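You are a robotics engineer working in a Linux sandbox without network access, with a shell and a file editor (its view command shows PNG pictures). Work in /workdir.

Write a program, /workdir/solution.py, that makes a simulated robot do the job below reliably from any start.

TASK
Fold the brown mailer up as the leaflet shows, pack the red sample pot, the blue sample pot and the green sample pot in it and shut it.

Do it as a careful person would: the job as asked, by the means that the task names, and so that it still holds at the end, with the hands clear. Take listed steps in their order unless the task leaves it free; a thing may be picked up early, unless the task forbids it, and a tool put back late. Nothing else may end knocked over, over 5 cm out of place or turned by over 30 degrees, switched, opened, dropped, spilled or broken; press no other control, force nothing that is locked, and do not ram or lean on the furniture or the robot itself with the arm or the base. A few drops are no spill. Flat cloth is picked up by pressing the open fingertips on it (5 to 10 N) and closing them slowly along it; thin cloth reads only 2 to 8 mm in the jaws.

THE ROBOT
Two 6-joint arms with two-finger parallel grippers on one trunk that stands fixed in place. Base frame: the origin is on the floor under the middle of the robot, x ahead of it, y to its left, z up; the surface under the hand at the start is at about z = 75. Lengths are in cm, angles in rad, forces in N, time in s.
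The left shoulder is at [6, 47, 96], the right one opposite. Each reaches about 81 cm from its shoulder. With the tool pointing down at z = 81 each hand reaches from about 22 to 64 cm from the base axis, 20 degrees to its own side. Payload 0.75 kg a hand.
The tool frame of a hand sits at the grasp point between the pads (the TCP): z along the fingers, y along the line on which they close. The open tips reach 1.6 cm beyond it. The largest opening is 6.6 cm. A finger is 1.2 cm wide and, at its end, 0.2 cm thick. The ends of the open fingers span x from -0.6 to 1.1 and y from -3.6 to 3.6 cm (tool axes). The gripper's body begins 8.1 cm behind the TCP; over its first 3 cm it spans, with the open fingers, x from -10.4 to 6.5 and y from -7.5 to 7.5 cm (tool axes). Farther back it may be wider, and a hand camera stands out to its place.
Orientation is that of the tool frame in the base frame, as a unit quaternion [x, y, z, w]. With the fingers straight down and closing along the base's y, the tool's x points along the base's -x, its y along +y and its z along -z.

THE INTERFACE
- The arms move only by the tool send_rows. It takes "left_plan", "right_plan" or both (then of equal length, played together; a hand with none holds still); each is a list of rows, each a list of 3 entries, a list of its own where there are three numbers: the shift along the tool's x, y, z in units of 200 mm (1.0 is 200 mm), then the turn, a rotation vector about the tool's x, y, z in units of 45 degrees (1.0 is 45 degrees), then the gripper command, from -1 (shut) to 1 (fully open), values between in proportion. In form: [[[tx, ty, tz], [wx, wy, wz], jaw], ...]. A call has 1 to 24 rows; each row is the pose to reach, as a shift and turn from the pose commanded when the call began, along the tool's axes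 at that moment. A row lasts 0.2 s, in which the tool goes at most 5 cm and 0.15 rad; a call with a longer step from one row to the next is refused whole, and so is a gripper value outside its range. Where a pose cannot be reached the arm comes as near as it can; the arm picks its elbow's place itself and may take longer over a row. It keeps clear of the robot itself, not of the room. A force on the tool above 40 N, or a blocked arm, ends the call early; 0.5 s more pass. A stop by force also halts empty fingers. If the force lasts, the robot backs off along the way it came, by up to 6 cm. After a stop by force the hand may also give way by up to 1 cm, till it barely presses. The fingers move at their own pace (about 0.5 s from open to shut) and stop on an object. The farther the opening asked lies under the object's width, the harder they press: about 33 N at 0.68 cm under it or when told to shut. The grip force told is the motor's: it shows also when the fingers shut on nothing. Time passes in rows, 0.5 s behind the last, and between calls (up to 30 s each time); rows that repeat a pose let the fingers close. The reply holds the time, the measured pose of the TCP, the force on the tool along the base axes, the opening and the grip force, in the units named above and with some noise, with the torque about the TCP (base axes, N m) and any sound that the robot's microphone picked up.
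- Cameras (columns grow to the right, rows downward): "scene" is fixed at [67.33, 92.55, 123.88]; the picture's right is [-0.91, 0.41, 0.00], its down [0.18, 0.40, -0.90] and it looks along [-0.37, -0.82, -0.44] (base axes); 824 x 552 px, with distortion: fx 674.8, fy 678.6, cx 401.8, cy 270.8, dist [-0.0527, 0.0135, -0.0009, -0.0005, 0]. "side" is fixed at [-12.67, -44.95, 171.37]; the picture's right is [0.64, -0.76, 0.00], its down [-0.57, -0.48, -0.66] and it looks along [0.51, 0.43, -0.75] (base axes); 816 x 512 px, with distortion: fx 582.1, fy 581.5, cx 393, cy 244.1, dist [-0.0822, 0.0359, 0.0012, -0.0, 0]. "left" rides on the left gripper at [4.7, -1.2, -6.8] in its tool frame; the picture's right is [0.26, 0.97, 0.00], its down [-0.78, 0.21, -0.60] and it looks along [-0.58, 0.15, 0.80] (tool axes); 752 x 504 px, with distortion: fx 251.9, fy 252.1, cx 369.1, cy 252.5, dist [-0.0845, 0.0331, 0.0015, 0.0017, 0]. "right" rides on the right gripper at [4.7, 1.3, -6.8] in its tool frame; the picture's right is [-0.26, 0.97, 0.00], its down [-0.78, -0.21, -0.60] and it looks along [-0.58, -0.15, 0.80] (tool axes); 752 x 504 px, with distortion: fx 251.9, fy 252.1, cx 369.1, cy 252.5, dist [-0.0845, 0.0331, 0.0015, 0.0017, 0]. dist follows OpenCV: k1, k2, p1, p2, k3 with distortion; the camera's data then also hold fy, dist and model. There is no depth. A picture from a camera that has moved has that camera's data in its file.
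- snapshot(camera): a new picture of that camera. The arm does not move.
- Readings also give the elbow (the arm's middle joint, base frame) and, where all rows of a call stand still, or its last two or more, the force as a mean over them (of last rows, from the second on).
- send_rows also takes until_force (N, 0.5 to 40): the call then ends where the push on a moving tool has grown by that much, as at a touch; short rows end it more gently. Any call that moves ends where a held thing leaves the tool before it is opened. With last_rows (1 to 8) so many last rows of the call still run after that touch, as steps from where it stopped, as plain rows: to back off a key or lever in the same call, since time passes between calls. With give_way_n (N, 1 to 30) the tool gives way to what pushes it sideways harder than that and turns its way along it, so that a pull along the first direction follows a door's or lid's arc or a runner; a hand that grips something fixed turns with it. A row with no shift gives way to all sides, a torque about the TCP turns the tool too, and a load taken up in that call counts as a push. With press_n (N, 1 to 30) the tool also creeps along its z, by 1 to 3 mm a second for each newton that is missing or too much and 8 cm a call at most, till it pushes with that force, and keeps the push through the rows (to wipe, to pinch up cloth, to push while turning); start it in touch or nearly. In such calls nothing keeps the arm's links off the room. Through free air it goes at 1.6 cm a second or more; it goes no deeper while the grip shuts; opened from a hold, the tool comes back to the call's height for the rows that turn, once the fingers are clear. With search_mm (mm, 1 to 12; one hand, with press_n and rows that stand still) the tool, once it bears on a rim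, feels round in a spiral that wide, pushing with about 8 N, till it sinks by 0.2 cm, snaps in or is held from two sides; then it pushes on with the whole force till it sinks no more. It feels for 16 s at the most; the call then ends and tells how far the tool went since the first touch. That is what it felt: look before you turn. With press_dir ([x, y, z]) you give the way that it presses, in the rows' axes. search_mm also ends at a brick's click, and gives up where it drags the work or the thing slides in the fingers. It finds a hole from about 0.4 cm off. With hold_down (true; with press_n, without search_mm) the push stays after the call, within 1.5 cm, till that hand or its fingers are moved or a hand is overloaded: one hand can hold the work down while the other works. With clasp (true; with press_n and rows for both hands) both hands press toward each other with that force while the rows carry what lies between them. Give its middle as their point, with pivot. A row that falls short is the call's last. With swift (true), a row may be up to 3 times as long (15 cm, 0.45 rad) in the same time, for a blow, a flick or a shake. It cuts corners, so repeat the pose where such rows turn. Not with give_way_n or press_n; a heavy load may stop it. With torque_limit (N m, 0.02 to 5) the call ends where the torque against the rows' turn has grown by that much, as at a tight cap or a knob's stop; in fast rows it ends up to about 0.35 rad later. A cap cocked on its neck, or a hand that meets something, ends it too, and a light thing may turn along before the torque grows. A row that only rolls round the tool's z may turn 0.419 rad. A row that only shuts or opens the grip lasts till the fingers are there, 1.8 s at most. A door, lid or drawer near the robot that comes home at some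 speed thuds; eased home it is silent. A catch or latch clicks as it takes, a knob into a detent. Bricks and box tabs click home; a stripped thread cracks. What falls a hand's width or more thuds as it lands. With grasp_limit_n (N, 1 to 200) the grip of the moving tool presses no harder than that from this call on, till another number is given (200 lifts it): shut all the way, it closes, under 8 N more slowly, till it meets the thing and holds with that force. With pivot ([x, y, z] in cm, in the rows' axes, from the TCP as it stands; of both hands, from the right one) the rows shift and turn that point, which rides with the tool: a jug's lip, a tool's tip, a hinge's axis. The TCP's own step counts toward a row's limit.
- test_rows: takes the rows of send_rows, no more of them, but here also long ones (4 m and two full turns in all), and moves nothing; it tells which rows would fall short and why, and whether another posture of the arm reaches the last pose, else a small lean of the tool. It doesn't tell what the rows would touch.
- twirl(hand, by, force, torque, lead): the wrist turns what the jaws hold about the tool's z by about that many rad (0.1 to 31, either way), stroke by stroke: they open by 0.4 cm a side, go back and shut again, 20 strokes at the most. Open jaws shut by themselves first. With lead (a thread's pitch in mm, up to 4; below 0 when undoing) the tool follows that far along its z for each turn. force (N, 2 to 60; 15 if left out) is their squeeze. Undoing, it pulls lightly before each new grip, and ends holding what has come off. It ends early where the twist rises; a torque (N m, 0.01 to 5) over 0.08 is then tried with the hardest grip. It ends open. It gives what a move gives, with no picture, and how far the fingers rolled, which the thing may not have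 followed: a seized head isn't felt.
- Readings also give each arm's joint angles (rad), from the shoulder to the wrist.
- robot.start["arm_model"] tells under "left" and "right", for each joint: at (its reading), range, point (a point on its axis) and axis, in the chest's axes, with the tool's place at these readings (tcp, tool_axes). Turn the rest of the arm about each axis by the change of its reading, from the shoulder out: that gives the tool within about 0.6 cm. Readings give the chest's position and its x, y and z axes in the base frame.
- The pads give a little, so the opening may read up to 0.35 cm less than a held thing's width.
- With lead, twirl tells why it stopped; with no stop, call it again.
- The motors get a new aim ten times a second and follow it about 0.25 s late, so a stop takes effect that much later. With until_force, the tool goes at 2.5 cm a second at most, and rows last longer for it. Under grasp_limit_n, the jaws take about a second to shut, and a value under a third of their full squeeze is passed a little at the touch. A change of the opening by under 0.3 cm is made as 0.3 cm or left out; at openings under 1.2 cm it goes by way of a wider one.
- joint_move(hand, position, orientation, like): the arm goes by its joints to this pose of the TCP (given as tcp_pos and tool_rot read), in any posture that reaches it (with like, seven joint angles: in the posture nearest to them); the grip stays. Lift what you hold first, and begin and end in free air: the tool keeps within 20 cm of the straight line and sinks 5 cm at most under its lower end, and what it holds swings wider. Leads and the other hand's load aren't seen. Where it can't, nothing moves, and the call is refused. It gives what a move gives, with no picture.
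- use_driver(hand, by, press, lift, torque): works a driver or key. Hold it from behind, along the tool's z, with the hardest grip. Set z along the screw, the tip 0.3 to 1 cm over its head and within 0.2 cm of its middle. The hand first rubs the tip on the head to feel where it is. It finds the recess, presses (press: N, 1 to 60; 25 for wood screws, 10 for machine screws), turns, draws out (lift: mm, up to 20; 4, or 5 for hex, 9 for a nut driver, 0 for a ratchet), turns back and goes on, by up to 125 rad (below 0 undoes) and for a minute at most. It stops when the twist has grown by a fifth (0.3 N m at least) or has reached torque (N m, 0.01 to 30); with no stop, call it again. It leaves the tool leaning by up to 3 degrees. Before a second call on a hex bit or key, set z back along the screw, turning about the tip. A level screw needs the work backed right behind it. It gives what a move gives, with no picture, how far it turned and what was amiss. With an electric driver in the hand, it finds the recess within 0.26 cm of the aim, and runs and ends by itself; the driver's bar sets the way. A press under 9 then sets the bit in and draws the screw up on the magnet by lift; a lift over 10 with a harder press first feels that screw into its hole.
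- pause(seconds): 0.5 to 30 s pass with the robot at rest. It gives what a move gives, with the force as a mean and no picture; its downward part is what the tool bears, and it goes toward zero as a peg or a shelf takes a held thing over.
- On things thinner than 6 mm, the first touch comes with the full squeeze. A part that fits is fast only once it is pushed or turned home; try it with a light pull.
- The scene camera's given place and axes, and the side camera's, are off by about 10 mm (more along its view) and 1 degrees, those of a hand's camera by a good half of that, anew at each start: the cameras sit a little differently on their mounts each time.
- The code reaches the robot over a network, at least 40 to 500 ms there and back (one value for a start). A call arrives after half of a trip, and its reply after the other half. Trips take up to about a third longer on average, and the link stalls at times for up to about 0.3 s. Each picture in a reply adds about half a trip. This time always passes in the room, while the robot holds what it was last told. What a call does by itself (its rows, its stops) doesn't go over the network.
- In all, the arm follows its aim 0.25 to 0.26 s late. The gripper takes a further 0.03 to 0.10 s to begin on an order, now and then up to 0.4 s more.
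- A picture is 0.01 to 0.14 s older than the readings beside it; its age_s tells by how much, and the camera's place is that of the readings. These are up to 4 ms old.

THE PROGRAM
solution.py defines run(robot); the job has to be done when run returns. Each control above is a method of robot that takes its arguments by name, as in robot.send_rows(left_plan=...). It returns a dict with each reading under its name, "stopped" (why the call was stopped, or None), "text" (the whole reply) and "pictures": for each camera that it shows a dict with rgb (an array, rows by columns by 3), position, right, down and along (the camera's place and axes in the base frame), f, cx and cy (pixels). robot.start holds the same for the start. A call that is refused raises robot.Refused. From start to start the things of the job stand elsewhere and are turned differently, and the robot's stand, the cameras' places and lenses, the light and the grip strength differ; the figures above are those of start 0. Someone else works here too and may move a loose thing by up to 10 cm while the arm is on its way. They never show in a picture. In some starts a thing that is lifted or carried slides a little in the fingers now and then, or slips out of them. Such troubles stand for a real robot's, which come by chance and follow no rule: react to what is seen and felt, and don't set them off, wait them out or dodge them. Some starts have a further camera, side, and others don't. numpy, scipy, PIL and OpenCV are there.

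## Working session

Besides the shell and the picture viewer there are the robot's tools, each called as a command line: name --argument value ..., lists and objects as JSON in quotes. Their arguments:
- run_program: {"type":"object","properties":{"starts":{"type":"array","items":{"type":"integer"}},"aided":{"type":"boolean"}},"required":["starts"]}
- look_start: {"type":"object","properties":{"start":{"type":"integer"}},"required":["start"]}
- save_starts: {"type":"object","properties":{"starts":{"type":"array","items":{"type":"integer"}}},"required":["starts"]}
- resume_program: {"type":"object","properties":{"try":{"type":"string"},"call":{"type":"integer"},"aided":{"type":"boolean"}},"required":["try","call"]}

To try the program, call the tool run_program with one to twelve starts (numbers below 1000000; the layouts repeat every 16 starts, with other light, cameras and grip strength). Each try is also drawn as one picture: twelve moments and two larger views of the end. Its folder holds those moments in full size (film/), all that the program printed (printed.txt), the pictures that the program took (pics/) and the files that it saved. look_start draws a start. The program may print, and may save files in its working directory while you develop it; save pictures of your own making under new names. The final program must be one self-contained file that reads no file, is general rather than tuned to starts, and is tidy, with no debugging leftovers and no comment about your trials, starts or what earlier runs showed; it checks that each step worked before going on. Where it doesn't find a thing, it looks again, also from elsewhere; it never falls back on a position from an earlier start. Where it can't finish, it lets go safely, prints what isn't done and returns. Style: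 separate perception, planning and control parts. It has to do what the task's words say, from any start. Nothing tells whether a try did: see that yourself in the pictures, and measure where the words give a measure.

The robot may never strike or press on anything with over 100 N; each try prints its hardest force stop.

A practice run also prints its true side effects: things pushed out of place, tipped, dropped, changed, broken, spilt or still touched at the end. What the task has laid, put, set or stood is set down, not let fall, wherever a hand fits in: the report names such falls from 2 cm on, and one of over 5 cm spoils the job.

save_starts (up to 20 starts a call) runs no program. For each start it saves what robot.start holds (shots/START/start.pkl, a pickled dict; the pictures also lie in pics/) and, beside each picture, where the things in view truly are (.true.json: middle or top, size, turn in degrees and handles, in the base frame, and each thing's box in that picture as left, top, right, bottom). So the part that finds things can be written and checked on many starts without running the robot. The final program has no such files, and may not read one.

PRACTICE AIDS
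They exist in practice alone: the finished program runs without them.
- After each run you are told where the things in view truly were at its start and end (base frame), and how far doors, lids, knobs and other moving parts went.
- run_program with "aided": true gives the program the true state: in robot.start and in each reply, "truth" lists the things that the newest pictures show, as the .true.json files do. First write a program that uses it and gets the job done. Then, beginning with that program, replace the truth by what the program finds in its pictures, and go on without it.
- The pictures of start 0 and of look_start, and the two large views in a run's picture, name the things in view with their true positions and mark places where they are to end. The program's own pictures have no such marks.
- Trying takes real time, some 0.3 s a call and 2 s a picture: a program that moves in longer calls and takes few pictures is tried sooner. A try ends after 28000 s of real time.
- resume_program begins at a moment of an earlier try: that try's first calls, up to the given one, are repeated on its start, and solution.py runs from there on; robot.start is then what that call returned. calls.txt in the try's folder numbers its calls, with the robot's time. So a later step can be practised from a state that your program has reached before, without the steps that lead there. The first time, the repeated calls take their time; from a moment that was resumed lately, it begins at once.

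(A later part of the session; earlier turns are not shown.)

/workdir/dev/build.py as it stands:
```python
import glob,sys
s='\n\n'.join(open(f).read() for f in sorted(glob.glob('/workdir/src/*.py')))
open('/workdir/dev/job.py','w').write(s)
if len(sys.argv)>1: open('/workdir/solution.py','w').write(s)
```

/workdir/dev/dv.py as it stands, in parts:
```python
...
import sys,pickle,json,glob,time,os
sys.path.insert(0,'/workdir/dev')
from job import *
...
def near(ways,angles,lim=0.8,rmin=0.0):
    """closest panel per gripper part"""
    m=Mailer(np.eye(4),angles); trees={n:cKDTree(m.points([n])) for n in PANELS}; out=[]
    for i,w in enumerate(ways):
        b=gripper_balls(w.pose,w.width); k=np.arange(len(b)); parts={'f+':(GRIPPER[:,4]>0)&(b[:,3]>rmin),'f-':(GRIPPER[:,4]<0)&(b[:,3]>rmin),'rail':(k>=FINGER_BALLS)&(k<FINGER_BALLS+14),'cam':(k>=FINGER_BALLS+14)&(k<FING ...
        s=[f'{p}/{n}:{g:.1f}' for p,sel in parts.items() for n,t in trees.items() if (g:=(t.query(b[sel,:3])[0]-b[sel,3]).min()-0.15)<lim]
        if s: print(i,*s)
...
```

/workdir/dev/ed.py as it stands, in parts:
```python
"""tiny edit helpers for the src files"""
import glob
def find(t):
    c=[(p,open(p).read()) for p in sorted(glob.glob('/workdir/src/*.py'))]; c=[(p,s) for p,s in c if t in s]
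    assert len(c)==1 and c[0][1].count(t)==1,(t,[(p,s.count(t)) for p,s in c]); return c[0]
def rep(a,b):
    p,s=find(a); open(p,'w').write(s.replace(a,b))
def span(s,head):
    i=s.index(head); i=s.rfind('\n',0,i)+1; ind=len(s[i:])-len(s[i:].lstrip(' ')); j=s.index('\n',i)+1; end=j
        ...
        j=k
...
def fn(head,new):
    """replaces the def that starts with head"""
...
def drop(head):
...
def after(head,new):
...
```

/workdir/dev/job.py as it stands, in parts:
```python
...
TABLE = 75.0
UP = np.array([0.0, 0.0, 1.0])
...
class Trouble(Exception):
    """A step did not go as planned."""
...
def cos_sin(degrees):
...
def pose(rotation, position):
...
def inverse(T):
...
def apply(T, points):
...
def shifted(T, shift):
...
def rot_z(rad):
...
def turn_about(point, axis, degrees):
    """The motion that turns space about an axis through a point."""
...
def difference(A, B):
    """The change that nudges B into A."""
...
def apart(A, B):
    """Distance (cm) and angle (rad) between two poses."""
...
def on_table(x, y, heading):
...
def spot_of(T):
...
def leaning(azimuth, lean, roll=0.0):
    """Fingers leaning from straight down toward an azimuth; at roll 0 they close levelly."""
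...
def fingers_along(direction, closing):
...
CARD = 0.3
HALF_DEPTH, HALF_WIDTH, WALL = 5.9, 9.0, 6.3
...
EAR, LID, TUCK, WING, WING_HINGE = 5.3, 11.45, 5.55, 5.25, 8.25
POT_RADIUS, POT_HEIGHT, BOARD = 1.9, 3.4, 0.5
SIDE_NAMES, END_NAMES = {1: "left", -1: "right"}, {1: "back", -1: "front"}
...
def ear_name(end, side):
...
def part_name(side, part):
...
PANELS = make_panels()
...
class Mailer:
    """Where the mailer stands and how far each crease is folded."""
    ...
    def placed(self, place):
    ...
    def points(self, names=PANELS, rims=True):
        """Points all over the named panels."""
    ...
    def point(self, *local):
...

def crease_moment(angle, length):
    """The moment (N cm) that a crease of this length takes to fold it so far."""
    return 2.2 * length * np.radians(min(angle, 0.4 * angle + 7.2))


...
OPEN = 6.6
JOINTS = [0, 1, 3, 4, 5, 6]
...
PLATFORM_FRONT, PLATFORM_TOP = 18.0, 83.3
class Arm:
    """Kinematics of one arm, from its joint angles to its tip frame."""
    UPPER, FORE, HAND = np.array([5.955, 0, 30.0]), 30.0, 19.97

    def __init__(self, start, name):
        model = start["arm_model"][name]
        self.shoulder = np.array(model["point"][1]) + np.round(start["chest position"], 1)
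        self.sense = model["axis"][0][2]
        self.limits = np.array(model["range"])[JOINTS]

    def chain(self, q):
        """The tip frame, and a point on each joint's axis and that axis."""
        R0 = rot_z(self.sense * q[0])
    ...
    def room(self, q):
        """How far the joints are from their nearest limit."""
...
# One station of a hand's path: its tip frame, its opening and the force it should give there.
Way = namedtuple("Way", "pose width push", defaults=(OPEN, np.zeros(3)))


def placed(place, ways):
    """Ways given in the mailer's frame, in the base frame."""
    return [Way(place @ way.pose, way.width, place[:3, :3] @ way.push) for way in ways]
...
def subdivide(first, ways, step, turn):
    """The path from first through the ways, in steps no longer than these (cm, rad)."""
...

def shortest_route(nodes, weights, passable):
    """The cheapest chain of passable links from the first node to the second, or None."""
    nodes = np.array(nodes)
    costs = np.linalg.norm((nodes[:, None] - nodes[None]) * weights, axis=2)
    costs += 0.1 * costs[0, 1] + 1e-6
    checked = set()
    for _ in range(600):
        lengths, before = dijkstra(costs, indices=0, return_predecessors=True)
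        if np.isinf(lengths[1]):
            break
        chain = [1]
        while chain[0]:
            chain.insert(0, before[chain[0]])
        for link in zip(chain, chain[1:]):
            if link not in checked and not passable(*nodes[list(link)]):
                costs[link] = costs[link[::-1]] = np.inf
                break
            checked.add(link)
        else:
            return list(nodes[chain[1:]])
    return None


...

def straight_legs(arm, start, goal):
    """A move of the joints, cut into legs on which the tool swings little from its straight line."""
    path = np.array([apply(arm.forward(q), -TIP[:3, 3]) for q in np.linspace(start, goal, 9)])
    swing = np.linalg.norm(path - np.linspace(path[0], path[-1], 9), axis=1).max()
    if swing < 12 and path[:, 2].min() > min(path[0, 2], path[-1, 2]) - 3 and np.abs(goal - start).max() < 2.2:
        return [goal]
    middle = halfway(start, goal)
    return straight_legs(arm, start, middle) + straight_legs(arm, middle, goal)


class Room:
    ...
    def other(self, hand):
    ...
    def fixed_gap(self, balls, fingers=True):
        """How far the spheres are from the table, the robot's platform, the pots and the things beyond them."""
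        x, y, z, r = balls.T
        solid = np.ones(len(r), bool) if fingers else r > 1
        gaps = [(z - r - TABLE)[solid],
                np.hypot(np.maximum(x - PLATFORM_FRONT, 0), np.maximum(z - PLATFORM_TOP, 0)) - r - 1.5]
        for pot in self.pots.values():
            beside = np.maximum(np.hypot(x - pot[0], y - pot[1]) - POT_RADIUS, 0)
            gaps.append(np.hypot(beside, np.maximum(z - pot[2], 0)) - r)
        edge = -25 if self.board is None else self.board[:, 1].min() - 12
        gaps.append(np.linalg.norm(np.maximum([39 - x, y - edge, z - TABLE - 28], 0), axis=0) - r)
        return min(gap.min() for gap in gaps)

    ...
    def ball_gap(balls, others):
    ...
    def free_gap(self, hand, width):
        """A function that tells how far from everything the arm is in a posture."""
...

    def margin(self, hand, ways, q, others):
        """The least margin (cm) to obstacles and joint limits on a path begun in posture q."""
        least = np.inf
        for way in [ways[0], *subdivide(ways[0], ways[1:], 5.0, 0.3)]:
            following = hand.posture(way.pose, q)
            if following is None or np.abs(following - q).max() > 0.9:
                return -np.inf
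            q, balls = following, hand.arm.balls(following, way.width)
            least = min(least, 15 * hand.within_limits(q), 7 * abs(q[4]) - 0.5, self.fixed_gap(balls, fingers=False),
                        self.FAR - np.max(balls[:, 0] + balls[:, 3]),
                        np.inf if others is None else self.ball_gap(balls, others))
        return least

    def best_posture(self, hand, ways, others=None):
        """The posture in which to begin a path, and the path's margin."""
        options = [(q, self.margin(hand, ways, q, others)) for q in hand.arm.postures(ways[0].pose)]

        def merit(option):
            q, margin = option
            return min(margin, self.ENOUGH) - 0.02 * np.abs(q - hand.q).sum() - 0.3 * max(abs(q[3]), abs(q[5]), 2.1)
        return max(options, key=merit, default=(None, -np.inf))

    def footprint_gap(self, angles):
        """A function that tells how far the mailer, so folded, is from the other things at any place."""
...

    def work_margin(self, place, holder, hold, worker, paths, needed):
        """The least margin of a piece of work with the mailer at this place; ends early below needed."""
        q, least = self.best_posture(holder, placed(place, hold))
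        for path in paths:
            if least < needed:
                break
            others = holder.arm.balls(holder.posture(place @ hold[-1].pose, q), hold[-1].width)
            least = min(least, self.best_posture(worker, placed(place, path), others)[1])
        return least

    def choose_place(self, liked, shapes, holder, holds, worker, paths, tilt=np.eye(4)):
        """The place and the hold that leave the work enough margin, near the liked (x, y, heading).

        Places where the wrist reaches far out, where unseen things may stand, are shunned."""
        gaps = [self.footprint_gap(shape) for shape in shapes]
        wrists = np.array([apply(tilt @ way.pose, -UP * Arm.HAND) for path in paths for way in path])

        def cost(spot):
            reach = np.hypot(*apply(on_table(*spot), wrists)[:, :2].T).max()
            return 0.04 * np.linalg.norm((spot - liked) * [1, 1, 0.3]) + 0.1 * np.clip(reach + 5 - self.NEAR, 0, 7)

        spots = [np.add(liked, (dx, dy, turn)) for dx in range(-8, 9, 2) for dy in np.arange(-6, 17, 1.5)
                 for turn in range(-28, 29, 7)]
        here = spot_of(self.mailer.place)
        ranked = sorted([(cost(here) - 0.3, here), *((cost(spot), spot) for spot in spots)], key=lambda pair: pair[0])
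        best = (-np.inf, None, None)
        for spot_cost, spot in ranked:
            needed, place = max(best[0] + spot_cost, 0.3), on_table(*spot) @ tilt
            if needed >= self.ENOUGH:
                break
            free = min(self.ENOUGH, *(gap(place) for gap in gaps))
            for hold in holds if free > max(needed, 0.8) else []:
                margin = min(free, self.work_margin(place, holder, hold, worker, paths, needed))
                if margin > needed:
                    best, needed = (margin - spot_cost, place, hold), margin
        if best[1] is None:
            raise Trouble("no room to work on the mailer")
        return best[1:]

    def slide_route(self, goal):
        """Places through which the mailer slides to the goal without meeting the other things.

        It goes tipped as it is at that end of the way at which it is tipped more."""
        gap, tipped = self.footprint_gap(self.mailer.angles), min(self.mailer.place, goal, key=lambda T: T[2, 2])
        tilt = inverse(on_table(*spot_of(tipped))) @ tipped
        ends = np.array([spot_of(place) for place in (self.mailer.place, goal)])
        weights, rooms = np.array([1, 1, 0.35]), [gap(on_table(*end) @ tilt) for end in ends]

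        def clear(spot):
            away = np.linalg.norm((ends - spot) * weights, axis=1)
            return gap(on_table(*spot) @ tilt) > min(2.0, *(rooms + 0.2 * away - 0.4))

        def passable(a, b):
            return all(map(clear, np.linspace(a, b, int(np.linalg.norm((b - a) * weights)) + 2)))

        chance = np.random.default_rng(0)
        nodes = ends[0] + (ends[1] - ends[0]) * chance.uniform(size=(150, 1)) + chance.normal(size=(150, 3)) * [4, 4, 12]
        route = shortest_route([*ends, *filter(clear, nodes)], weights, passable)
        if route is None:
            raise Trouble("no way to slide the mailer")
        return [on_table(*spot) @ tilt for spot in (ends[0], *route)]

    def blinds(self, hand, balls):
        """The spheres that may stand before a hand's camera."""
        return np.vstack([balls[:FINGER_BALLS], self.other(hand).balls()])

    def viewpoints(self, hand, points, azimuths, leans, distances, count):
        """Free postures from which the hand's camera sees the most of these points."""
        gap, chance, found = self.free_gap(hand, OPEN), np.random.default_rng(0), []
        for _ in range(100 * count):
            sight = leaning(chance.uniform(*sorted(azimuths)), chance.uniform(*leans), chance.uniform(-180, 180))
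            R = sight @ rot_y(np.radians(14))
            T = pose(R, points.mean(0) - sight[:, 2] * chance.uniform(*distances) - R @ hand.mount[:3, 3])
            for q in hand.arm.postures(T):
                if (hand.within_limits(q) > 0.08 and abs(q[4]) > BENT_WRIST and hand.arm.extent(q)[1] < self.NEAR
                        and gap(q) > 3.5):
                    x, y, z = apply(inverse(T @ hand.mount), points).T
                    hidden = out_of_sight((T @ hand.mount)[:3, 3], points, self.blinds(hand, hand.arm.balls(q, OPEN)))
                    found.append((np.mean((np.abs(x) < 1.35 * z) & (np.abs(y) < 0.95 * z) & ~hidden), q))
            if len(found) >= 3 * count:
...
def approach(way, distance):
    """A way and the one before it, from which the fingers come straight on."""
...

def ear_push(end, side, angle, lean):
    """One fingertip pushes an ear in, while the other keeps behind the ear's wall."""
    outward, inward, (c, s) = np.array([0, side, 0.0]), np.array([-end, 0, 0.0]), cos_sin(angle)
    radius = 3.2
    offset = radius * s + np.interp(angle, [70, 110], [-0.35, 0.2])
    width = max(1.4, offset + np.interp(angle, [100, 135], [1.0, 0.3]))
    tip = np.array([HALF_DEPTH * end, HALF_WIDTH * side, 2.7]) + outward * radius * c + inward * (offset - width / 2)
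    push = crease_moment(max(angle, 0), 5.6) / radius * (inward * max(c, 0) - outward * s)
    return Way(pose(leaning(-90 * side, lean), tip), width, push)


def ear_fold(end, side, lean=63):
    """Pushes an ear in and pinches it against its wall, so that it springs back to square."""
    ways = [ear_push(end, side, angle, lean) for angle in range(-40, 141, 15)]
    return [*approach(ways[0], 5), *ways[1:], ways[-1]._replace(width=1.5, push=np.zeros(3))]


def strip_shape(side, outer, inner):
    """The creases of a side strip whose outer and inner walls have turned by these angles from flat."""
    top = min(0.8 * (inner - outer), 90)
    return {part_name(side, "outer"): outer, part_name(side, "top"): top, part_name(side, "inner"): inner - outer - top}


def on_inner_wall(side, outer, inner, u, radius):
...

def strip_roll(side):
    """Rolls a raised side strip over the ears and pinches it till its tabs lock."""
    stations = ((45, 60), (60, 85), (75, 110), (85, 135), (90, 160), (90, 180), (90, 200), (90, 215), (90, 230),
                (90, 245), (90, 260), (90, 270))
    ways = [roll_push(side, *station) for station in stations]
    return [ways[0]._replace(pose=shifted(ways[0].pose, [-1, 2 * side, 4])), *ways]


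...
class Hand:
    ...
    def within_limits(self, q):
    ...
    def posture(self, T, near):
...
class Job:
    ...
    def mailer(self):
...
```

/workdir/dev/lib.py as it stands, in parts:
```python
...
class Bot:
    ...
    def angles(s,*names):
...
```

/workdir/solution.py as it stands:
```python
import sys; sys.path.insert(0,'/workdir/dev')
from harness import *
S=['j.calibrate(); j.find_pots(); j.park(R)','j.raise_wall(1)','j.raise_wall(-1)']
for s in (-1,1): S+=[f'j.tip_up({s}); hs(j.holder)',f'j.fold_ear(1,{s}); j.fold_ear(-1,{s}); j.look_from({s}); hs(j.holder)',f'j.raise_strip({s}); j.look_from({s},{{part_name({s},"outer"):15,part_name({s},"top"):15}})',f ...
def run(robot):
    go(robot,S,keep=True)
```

```bash
cd /workdir && cat > tmp/e1.py <<'E'
import sys; sys.path.insert(0,'/workdir/dev')
from ed import *
# ---- models
rep('''        self.limits = np.array(model["range"])[JOINTS]
''','''        self.limits = np.array(model["range"])[JOINTS]
        self.limits[2, 1] = min(self.limits[2, 1], self.TIGHTEST_ELBOW)
''')
rep("    UPPER, FORE, HAND = np.array([5.955, 0, 30.0]), 30.0, 19.97\n","    UPPER, FORE, HAND = np.array([5.955, 0, 30.0]), 30.0, 19.97\n    TIGHTEST_ELBOW = 2.72\n")
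after('def crease_moment','''
def tray_shape():
    """The creases once the four walls stand and are locked."""
    shape = {"front": 90, "back": 90}
    for side in SIDE_NAMES:
        shape |= strip_shape(side, 90, 270) | {ear_name(end, side): 90 for end in END_NAMES}
    return shape
''')
drop('def strip_shape')
after('def crease_moment','''
def strip_shape(side, outer, inner):
    """The creases of a side strip whose outer and inner walls have turned by these angles from flat."""
    top = min(0.8 * (inner - outer), 90)
    return {part_name(side, "outer"): outer, part_name(side, "top"): top, part_name(side, "inner"): inner - outer - top}
''')
# ---- planning
after('def shortest_route','''
def level_route(start, goal, gap):
    """Spots (x, y, heading) that lead from start to goal with room to spare, as gap tells it."""
    ends, weights = np.array([start, goal]), np.array([1, 1, 0.35])
    rooms = np.array([gap(end) for end in ends])

    def clear(spot):
        away = np.linalg.norm((ends - spot) * weights, axis=1)
        return gap(spot) > min(2.0, *(rooms + 0.2 * away - 0.4))

    def passable(a, b):
        return all(map(clear, np.linspace(a, b, int(np.linalg.norm((b - a) * weights)) + 2)))

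    if passable(*ends):
        return list(ends)
    chance = np.random.default_rng(0)
    for spread in (4, 8):
        nodes = start + (goal - start) * chance.uniform(size=(150, 1)) + chance.normal(size=(150, 3)) * [spread, spread, 12]
        route = shortest_route([*ends, *filter(clear, nodes)], weights, passable)
        if route:
            return [start, *route]
    raise Trouble("no free way over the table")
''')
fn('def slide_route','''
    def slide_route(self, goal):
        """Places through which the mailer slides to the goal without meeting the other things.

        It goes tipped as it is at that end of the way at which it is tipped more."""
        gap, tipped = self.footprint_gap(self.mailer.angles), min(self.mailer.place, goal, key=lambda T: T[2, 2])
        tilt = inverse(on_table(*spot_of(tipped))) @ tipped
        spots = level_route(spot_of(self.mailer.place), spot_of(goal), lambda spot: gap(on_table(*spot) @ tilt))
        return [on_table(*spot) @ tilt for spot in spots]

    def pot_route(self, hand, goal):
        """Tip poses that take a held pot upright, at its present height, to above the goal."""
        start, free = hand.way.pose, self.free_gap(hand, 2 * POT_RADIUS)

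        def tip(spot):
            return pose(rot_z(np.radians(spot[2])) @ start[:3, :3], [*spot[:2], start[2, 3]])

        def gap(spot):
            q = hand.posture(tip(spot), hand.q)
            return -np.inf if q is None or abs(q[4]) < 0.15 else free(q)
        turn = np.degrees(difference(goal, start)[5])
        return [tip(spot) for spot in level_route(np.r_[start[:2, 3], 0], np.r_[goal[:2, 3], turn], gap)]

    def pot_top(self, point):
        """The middle of the lid of a pot that stands at this point: in the mailer, on the board or on the table."""
        u, v, _ = apply(inverse(self.mailer.place), [*point[:2], TABLE])
        floor = CARD if abs(u) < HALF_DEPTH and abs(v) < HALF_WIDTH else BOARD if self.depth_in_board(point) > 0 else 0
        return np.array([*point[:2], TABLE + floor + POT_HEIGHT])

    def depth_in_board(self, point):
        return -np.inf if self.board is None else cv2.pointPolygonTest(
            np.float32(self.board), tuple(map(float, point[:2])), True)

    def choose_transfer(self, hand, pot, releases, needed):
        """The grasp of a pot and the one of the releases that leave the most margin; None if it is below needed."""
        gap, others, best = self.free_gap(hand, POT_OPENING), self.other(hand).balls(), (needed, None)
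        for release in releases:
            for turn in (0, -20, 20, -40, 40, -60, -80):
                grasp = pose(rot_z(np.radians(turn)) @ release[:3, :3], pot - POT_GRIP * UP)
                ways = [Way(shifted(T, rise * UP), POT_OPENING)
                        for T, rise in ((grasp, 6), (grasp, 0), (grasp, 8), (release, 8), (release, 0))]
                q, margin = self.best_posture(hand, ways, others)
                if margin > best[0]:
                    margin = min(margin, gap(q), gap(hand.posture(grasp, q)) + 0.3, self.ENOUGH) - 0.002 * abs(turn)
                    best = max(best, (margin, ways), key=lambda option: option[0])
            if best[0] > self.ENOUGH - 0.3:
                break
        return best[1]

    def handover_spots(self):
        """Free spots between the pots' board and the mailer, the nearest to the left arm first."""
        card = cKDTree(self.mailer.points()[:, :2])
        spots = [(x, y) for x in np.arange(26, 49, 2.0) for y in np.arange(self.board[:, 1].mean() - 4, 14, 2.0)]
        spots = [spot for spot in spots if abs(self.depth_in_board(spot)) > 3 and card.query(spot)[0] > 7
                 and all(np.linalg.norm(pot[:2] - spot) > 7 for pot in self.pots.values())]
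        return [self.pot_top(spot) for spot in sorted(spots, key=lambda spot: np.linalg.norm(np.subtract(spot, (33, 1))))]
''')
rep('''        gaps = [(z - r - TABLE)[solid],
                np.hypot(np.maximum(x - PLATFORM_FRONT, 0), np.maximum(z - PLATFORM_TOP, 0)) - r - 1.5]
''','''        gaps = [(z - r - TABLE)[solid], platform_gap(balls) - 0.5]
''')
after('def straight_legs','''
def platform_gap(balls):
    x, _, z, r = balls.T
    return (np.hypot(np.maximum(x - PLATFORM_FRONT, 0), np.maximum(z - PLATFORM_TOP, 0)) - r).min()
''')
fn('def margin(self','''
    def margin(self, hand, ways, q, others, slack=0.0):
        """The least margin (cm) to obstacles and joint limits on a path begun in posture q."""
        least = np.inf
        for way in [ways[0], *subdivide(ways[0], ways[1:], 5.0, 0.3)]:
            following = hand.posture(way.pose, q)
            if following is None or np.abs(following - q).max() > 0.9:
                return -np.inf
            q, balls = following, hand.arm.balls(following, way.width)
            least = min(least, 15 * hand.within_limits(q), 7 * abs(q[4]) - 0.5, self.fixed_gap(balls, fingers=False),
                        platform_gap(balls) - slack, self.FAR - np.max(balls[:, 0] + balls[:, 3]),
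                        np.inf if others is None else self.ball_gap(balls, others))
        return least
''')
rep('''    def best_posture(self, hand, ways, others=None):''','''    def best_posture(self, hand, ways, others=None, slack=0.0):''')
rep("self.margin(hand, ways, q, others)) for q","self.margin(hand, ways, q, others, slack)) for q")
fn('def work_margin','''
    def work_margin(self, place, work, hold, needed):
        """The least margin of a piece of work with the mailer at about this place; ends early below needed."""
        q, least = self.best_posture(work.holder, placed(place, hold), slack=self.ENOUGH)
        if least < needed:
            return least
        holding = work.holder.arm.balls(work.holder.posture(place @ hold[-1].pose, q), hold[-1].width)
        for path, others in [*((path, holding) for path in work.paths), *((path, None) for path in work.unheld)]:
            least = min(least, self.best_posture(work.worker, placed(place, path), others, self.ENOUGH)[1])
            if least < needed:
                break
        return least
''')
rep("    def choose_place(self, liked, shapes, holder, holds, worker, paths, tilt=np.eye(4)):","    def choose_place(self, liked, shape, work, tilt=np.eye(4)):")
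rep('''        gaps = [self.footprint_gap(shape) for shape in shapes]
        wrists = np.array([apply(tilt @ way.pose, -UP * Arm.HAND) for path in paths for way in path])
''','''        gap = self.footprint_gap(shape)
        wrists = np.array([apply(tilt @ way.pose, -UP * Arm.HAND) for path in work.paths for way in path])
''')
rep('''            free = min(self.ENOUGH, *(gap(place) for gap in gaps))
            for hold in holds if free > max(needed, 0.8) else []:
                margin = min(free, self.work_margin(place, holder, hold, worker, paths, needed))
''','''            free = min(self.ENOUGH, gap(place))
            for hold in work.holds if free > max(needed, 0.8) else []:
                margin = min(free, self.work_margin(place, work, hold, needed))
''')
rep('''Way = namedtuple("Way", "pose width push", defaults=(OPEN, np.zeros(3)))
''','''Way = namedtuple("Way", "pose width push", defaults=(OPEN, np.zeros(3)))
# One hand keeps the mailer in one of the holds while the other follows the paths; the unheld ones need no hold.
Work = namedtuple("Work", "holder holds worker paths unheld", defaults=((),))
POT_GRIP, POT_OPENING = 1.8, 5.6
''')
fn('def ear_push','''
def flap_fold(hinge, outward, inward, R, crease, radius, first):
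    """One fingertip pushes a flap over, while the other keeps behind the panel that it hangs on."""
    ways = []
    for angle in range(first, 141, 15):
        c, s = cos_sin(angle)
        offset = radius * s + np.interp(angle, [70, 110], [-0.35, 0.2])
        width = max(1.4, offset + np.interp(angle, [100, 135], [1.0, 0.3]))
        push = crease_moment(max(angle, 0), crease) / radius * (inward * max(c, 0) - outward * s)
        ways.append(Way(pose(R, hinge + outward * radius * c + inward * (offset - width / 2)), width, push))
    return [*approach(ways[0], 5), *ways[1:]]
''')
fn('def ear_fold','''
def ear_fold(end, side, lean=63):
    return flap_fold(np.array([HALF_DEPTH * end, HALF_WIDTH * side, 2.7]), np.array([0, side, 0]), np.array([-end, 0, 0]),
                     leaning(-90 * side, lean), crease=5.6, radius=3.2, first=-40)
''')
after('def strip_roll','''
def pot_release(colour):
    """The tip's pose where a pot is set down; the pots stand staggered, so that the fingers have room."""
    u, v, azimuth, lean = {"red": (2.4, -3, -15, 24), "blue": (2.4, 3, 15, 24), "green": (-1.3, 0, 0, 11)}[colour]
    return pose(leaning(azimuth, lean, 180), [u, v, CARD + POT_HEIGHT - POT_GRIP])


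LID_FOOT = np.array([HALF_DEPTH, 0, WALL + CARD / 2])


def lid_hold(lean=75):
    """The right hand takes the upright lid between its fingers, past the flat wing."""
    return approach(Way(pose(leaning(90, lean), LID_FOOT + [0, 1.5 - WING_HINGE, 6]), 4.0), 8.5)


def wing_fold(side, lean=72):
    return flap_fold(LID_FOOT + [0, side * WING_HINGE, 6.3], np.array([0, side, 0]), np.array([-1, 0, 0]),
                     leaning(-90 * side, lean), crease=10.3, radius=3.7, first=-40)


def tuck_roll(roll):
    """The left hand takes the tuck flap from the side and turns it about its crease."""
    crease = LID_FOOT + LID * UP
    grasp = Way(pose(leaning(-90, 72, roll), crease + [0, 5.8, 2.9]), 4.0)
    return [*approach(grasp, 5), *(Way(turn_about(crease, [0, -1, 0], angle) @ grasp.pose, 0.0) for angle in range(0, 136, 15))]


def corner_pinch(angles, roll, spare=0.0):
    """The fingers over the corner between the lid and the tuck flap."""
    frames, crease = Mailer(np.eye(4), angles).frames, PANELS["tuck"].hinge
    on_lid, on_tuck = (apply(frames[name], crease + [way, 0, -CARD / 2]) for name, way in (("lid", -3.2), ("tuck", 3.2)))
    middle = (on_lid + on_tuck) / 2
    R = fingers_along(middle - apply(frames["lid"], crease), on_lid - on_tuck) @ rot_z(np.radians(roll))
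    along, across = frames["lid"][:3, 0], frames["lid"][:3, 2]
    push = across * crease_moment(max(angles["lid"], 0), 16.5) / 10 - along * np.interp(angles["lid"], [30, 65], [4, 0])
    return Way(pose(R, middle), min(np.linalg.norm(on_lid - on_tuck) + spare, OPEN), push)


def lid_push(lid, lean, width, roll, force):
    """One fingertip on the lid, the other out in front of it."""
    frame = Mailer(np.eye(4), {"back": 90, "lid": lid}).frames["lid"]
    R, (c, s) = leaning(0, lean, 90 + roll), cos_sin(lean)
    pad = apply(frame, PANELS["tuck"].hinge + [-3.2, 0, -CARD / 2])
    return Way(pose(R, pad - np.array([c, 0, s]) * width / 2), width, frame[:3, 2] * force)


def shutting(angles, roll):
    """Pinches the tuck flap in, leads it behind the front wall, lets it go and presses the lid home."""
    over = corner_pinch(angles, roll, spare=1.2)._replace(push=np.zeros(3))
    tucks = np.linspace(angles["tuck"], 120, 4)
    ways = [*approach(over, 5), *(corner_pinch(angles | {"tuck": tuck}, roll) for tuck in tucks)]
    ways += [corner_pinch({"back": np.interp(lid, [0, 30], [angles["back"], 90]), "lid": lid, "tuck": 120}, roll)
             for lid in range(10, 71, 10)]
    return ways + [lid_push(*station, roll, force) for *station, force in
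                   ((72, 28, 4.2, 3), (73, 18, 6.2, 3), (80, 15, 6.4, 4), (90, 15, 6.4, 8))]
''')
E
python3 tmp/e1.py; python3 dev/build.py; cat > tmp/p5.py <<'E'
import sys; sys.path.insert(0,'/workdir/dev')
from dv import *
A=tray_shape()|{'lid':0}
print('hold'); near(lid_hold(),A,0.8,0.6)
print('tuck')
for r in (0,180):
  for w,e in zip(tuck_roll(r)[2:],range(0,136,15)):
    if e>80: print(r,e,end=' '); near([w._replace(width=0.3)],A|{'tuck':e},0.5,0.4)
print('wing')
for w,e in zip(wing_fold(1)[1:],range(-40,141,15)):
    if e in (5,50,95,140): print(e,end=' '); near([w],A|{'tuck':75,'left wing':max(e,0)},0.7,0.4)
print('\nshut')
B=A|{'tuck':72,'left wing':100,'right wing':100}
for r in (0,180):
  S=shutting(B,r); print([round(float(apart(a.pose,b.pose)[1]),2) for a,b in zip(S,S[1:])],[round(float(w.width),1) for w in S])
for w,(l,t) in zip(S,[(0,72),(0,72),(0,72),(0,88),(0,104),(0,120)]+[(l,120) for l in range(10,71,10)]+[(72,110),(73,103),(80,98),(90,90)]):
    print(l,t,w.pose[:3,3],w.push,end=' '); near([w],B|{'lid':l,'tuck':t},0.3,0.4); print()
E
python3 tmp/p5.py | grep -v '^$'
```

```text
hold
tuck
0 90 0 f+/tuck:-0.0 f-/tuck:0.2
0 105 0 f+/tuck:-0.0 f-/tuck:0.2
0 120 0 f+/tuck:-0.0 f-/tuck:0.2
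0 135 0 f+/tuck:-0.0 f-/tuck:0.2 f-/left wing:0.4
180 90 0 f+/tuck:0.1 f-/tuck:-0.1
180 105 0 f+/tuck:0.1 f-/tuck:-0.1
180 120 0 f+/tuck:0.1 f-/tuck:-0.1
180 135 0 f+/tuck:0.1 f+/left wing:-0.2 f-/tuck:-0.1
wing
5 0 f-/left wing:-0.3
50 0 f-/left wing:0.6
95 140 0 f+/lid:0.0 f+/left wing:0.3
shut
[0.0, 0.0, 0.14, 0.14, 0.14, 0.17, 0.17, 0.17, 0.17, 0.17, 0.17, 0.17, 0.21, 0.17, 0.05, 0.0] [6.6, 6.6, 5.4, 4.8, 4.2, 3.5, 3.5, 3.5, 3.5, 3.5, 3.5, 3.5, 3.5, 4.2, 6.2, 6.4, 6.4]
[0.0, 0.0, 0.14, 0.14, 0.14, 0.17, 0.17, 0.17, 0.17, 0.17, 0.17, 0.17, 0.21, 0.17, 0.05, 0.0] [6.6, 6.6, 5.4, 4.8, 4.2, 3.5, 3.5, 3.5, 3.5, 3.5, 3.5, 3.5, 3.5, 4.2, 6.2, 6.4, 6.4]
0 72 [ 8.52  0.   19.8 ] [0. 0. 0.] 
0 72 [ 4.48  0.   16.87] [0. 0. 0.] 
0 72 [ 4.48  0.   16.87] [-0.  0. -4.] 
0 88 [ 4.38  0.   16.43] [-0.  0. -4.] 
0 104 [ 4.4   0.   15.99] [-0.  0. -4.] 
0 120 [ 4.55  0.   15.56] [-0.  0. -4.] 
10 120 [ 2.99  0.   15.19] [ 0.07  0.   -4.05] 
20 120 [ 1.52  0.   14.55] [ 0.46  0.   -4.09] 
30 120 [ 0.18  0.   13.67] [ 0.95  0.   -4.07] 
40 120 [-0.99  0.   12.57] [ 0.71  0.   -3.13] 
50 120 [-1.95  0.   11.28] [ 0.21  0.   -2.42] 
60 120 [-2.67  0.    9.84] [-0.49  0.   -2.  ] 
70 120 [-3.13  0.    8.3 ] [-0.76  0.   -2.1 ] 
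72 110 [-3.75  0.    8.16] [-0.93  0.   -2.85] 
73 103 [-4.89  0.    8.05] [-0.88  0.   -2.87] 
80 98 [-5.29  0.    7.2 ] [-0.69  0.   -3.94] 
90 90 [-5.44  0.    5.77] [-0.  0. -8.] 
```

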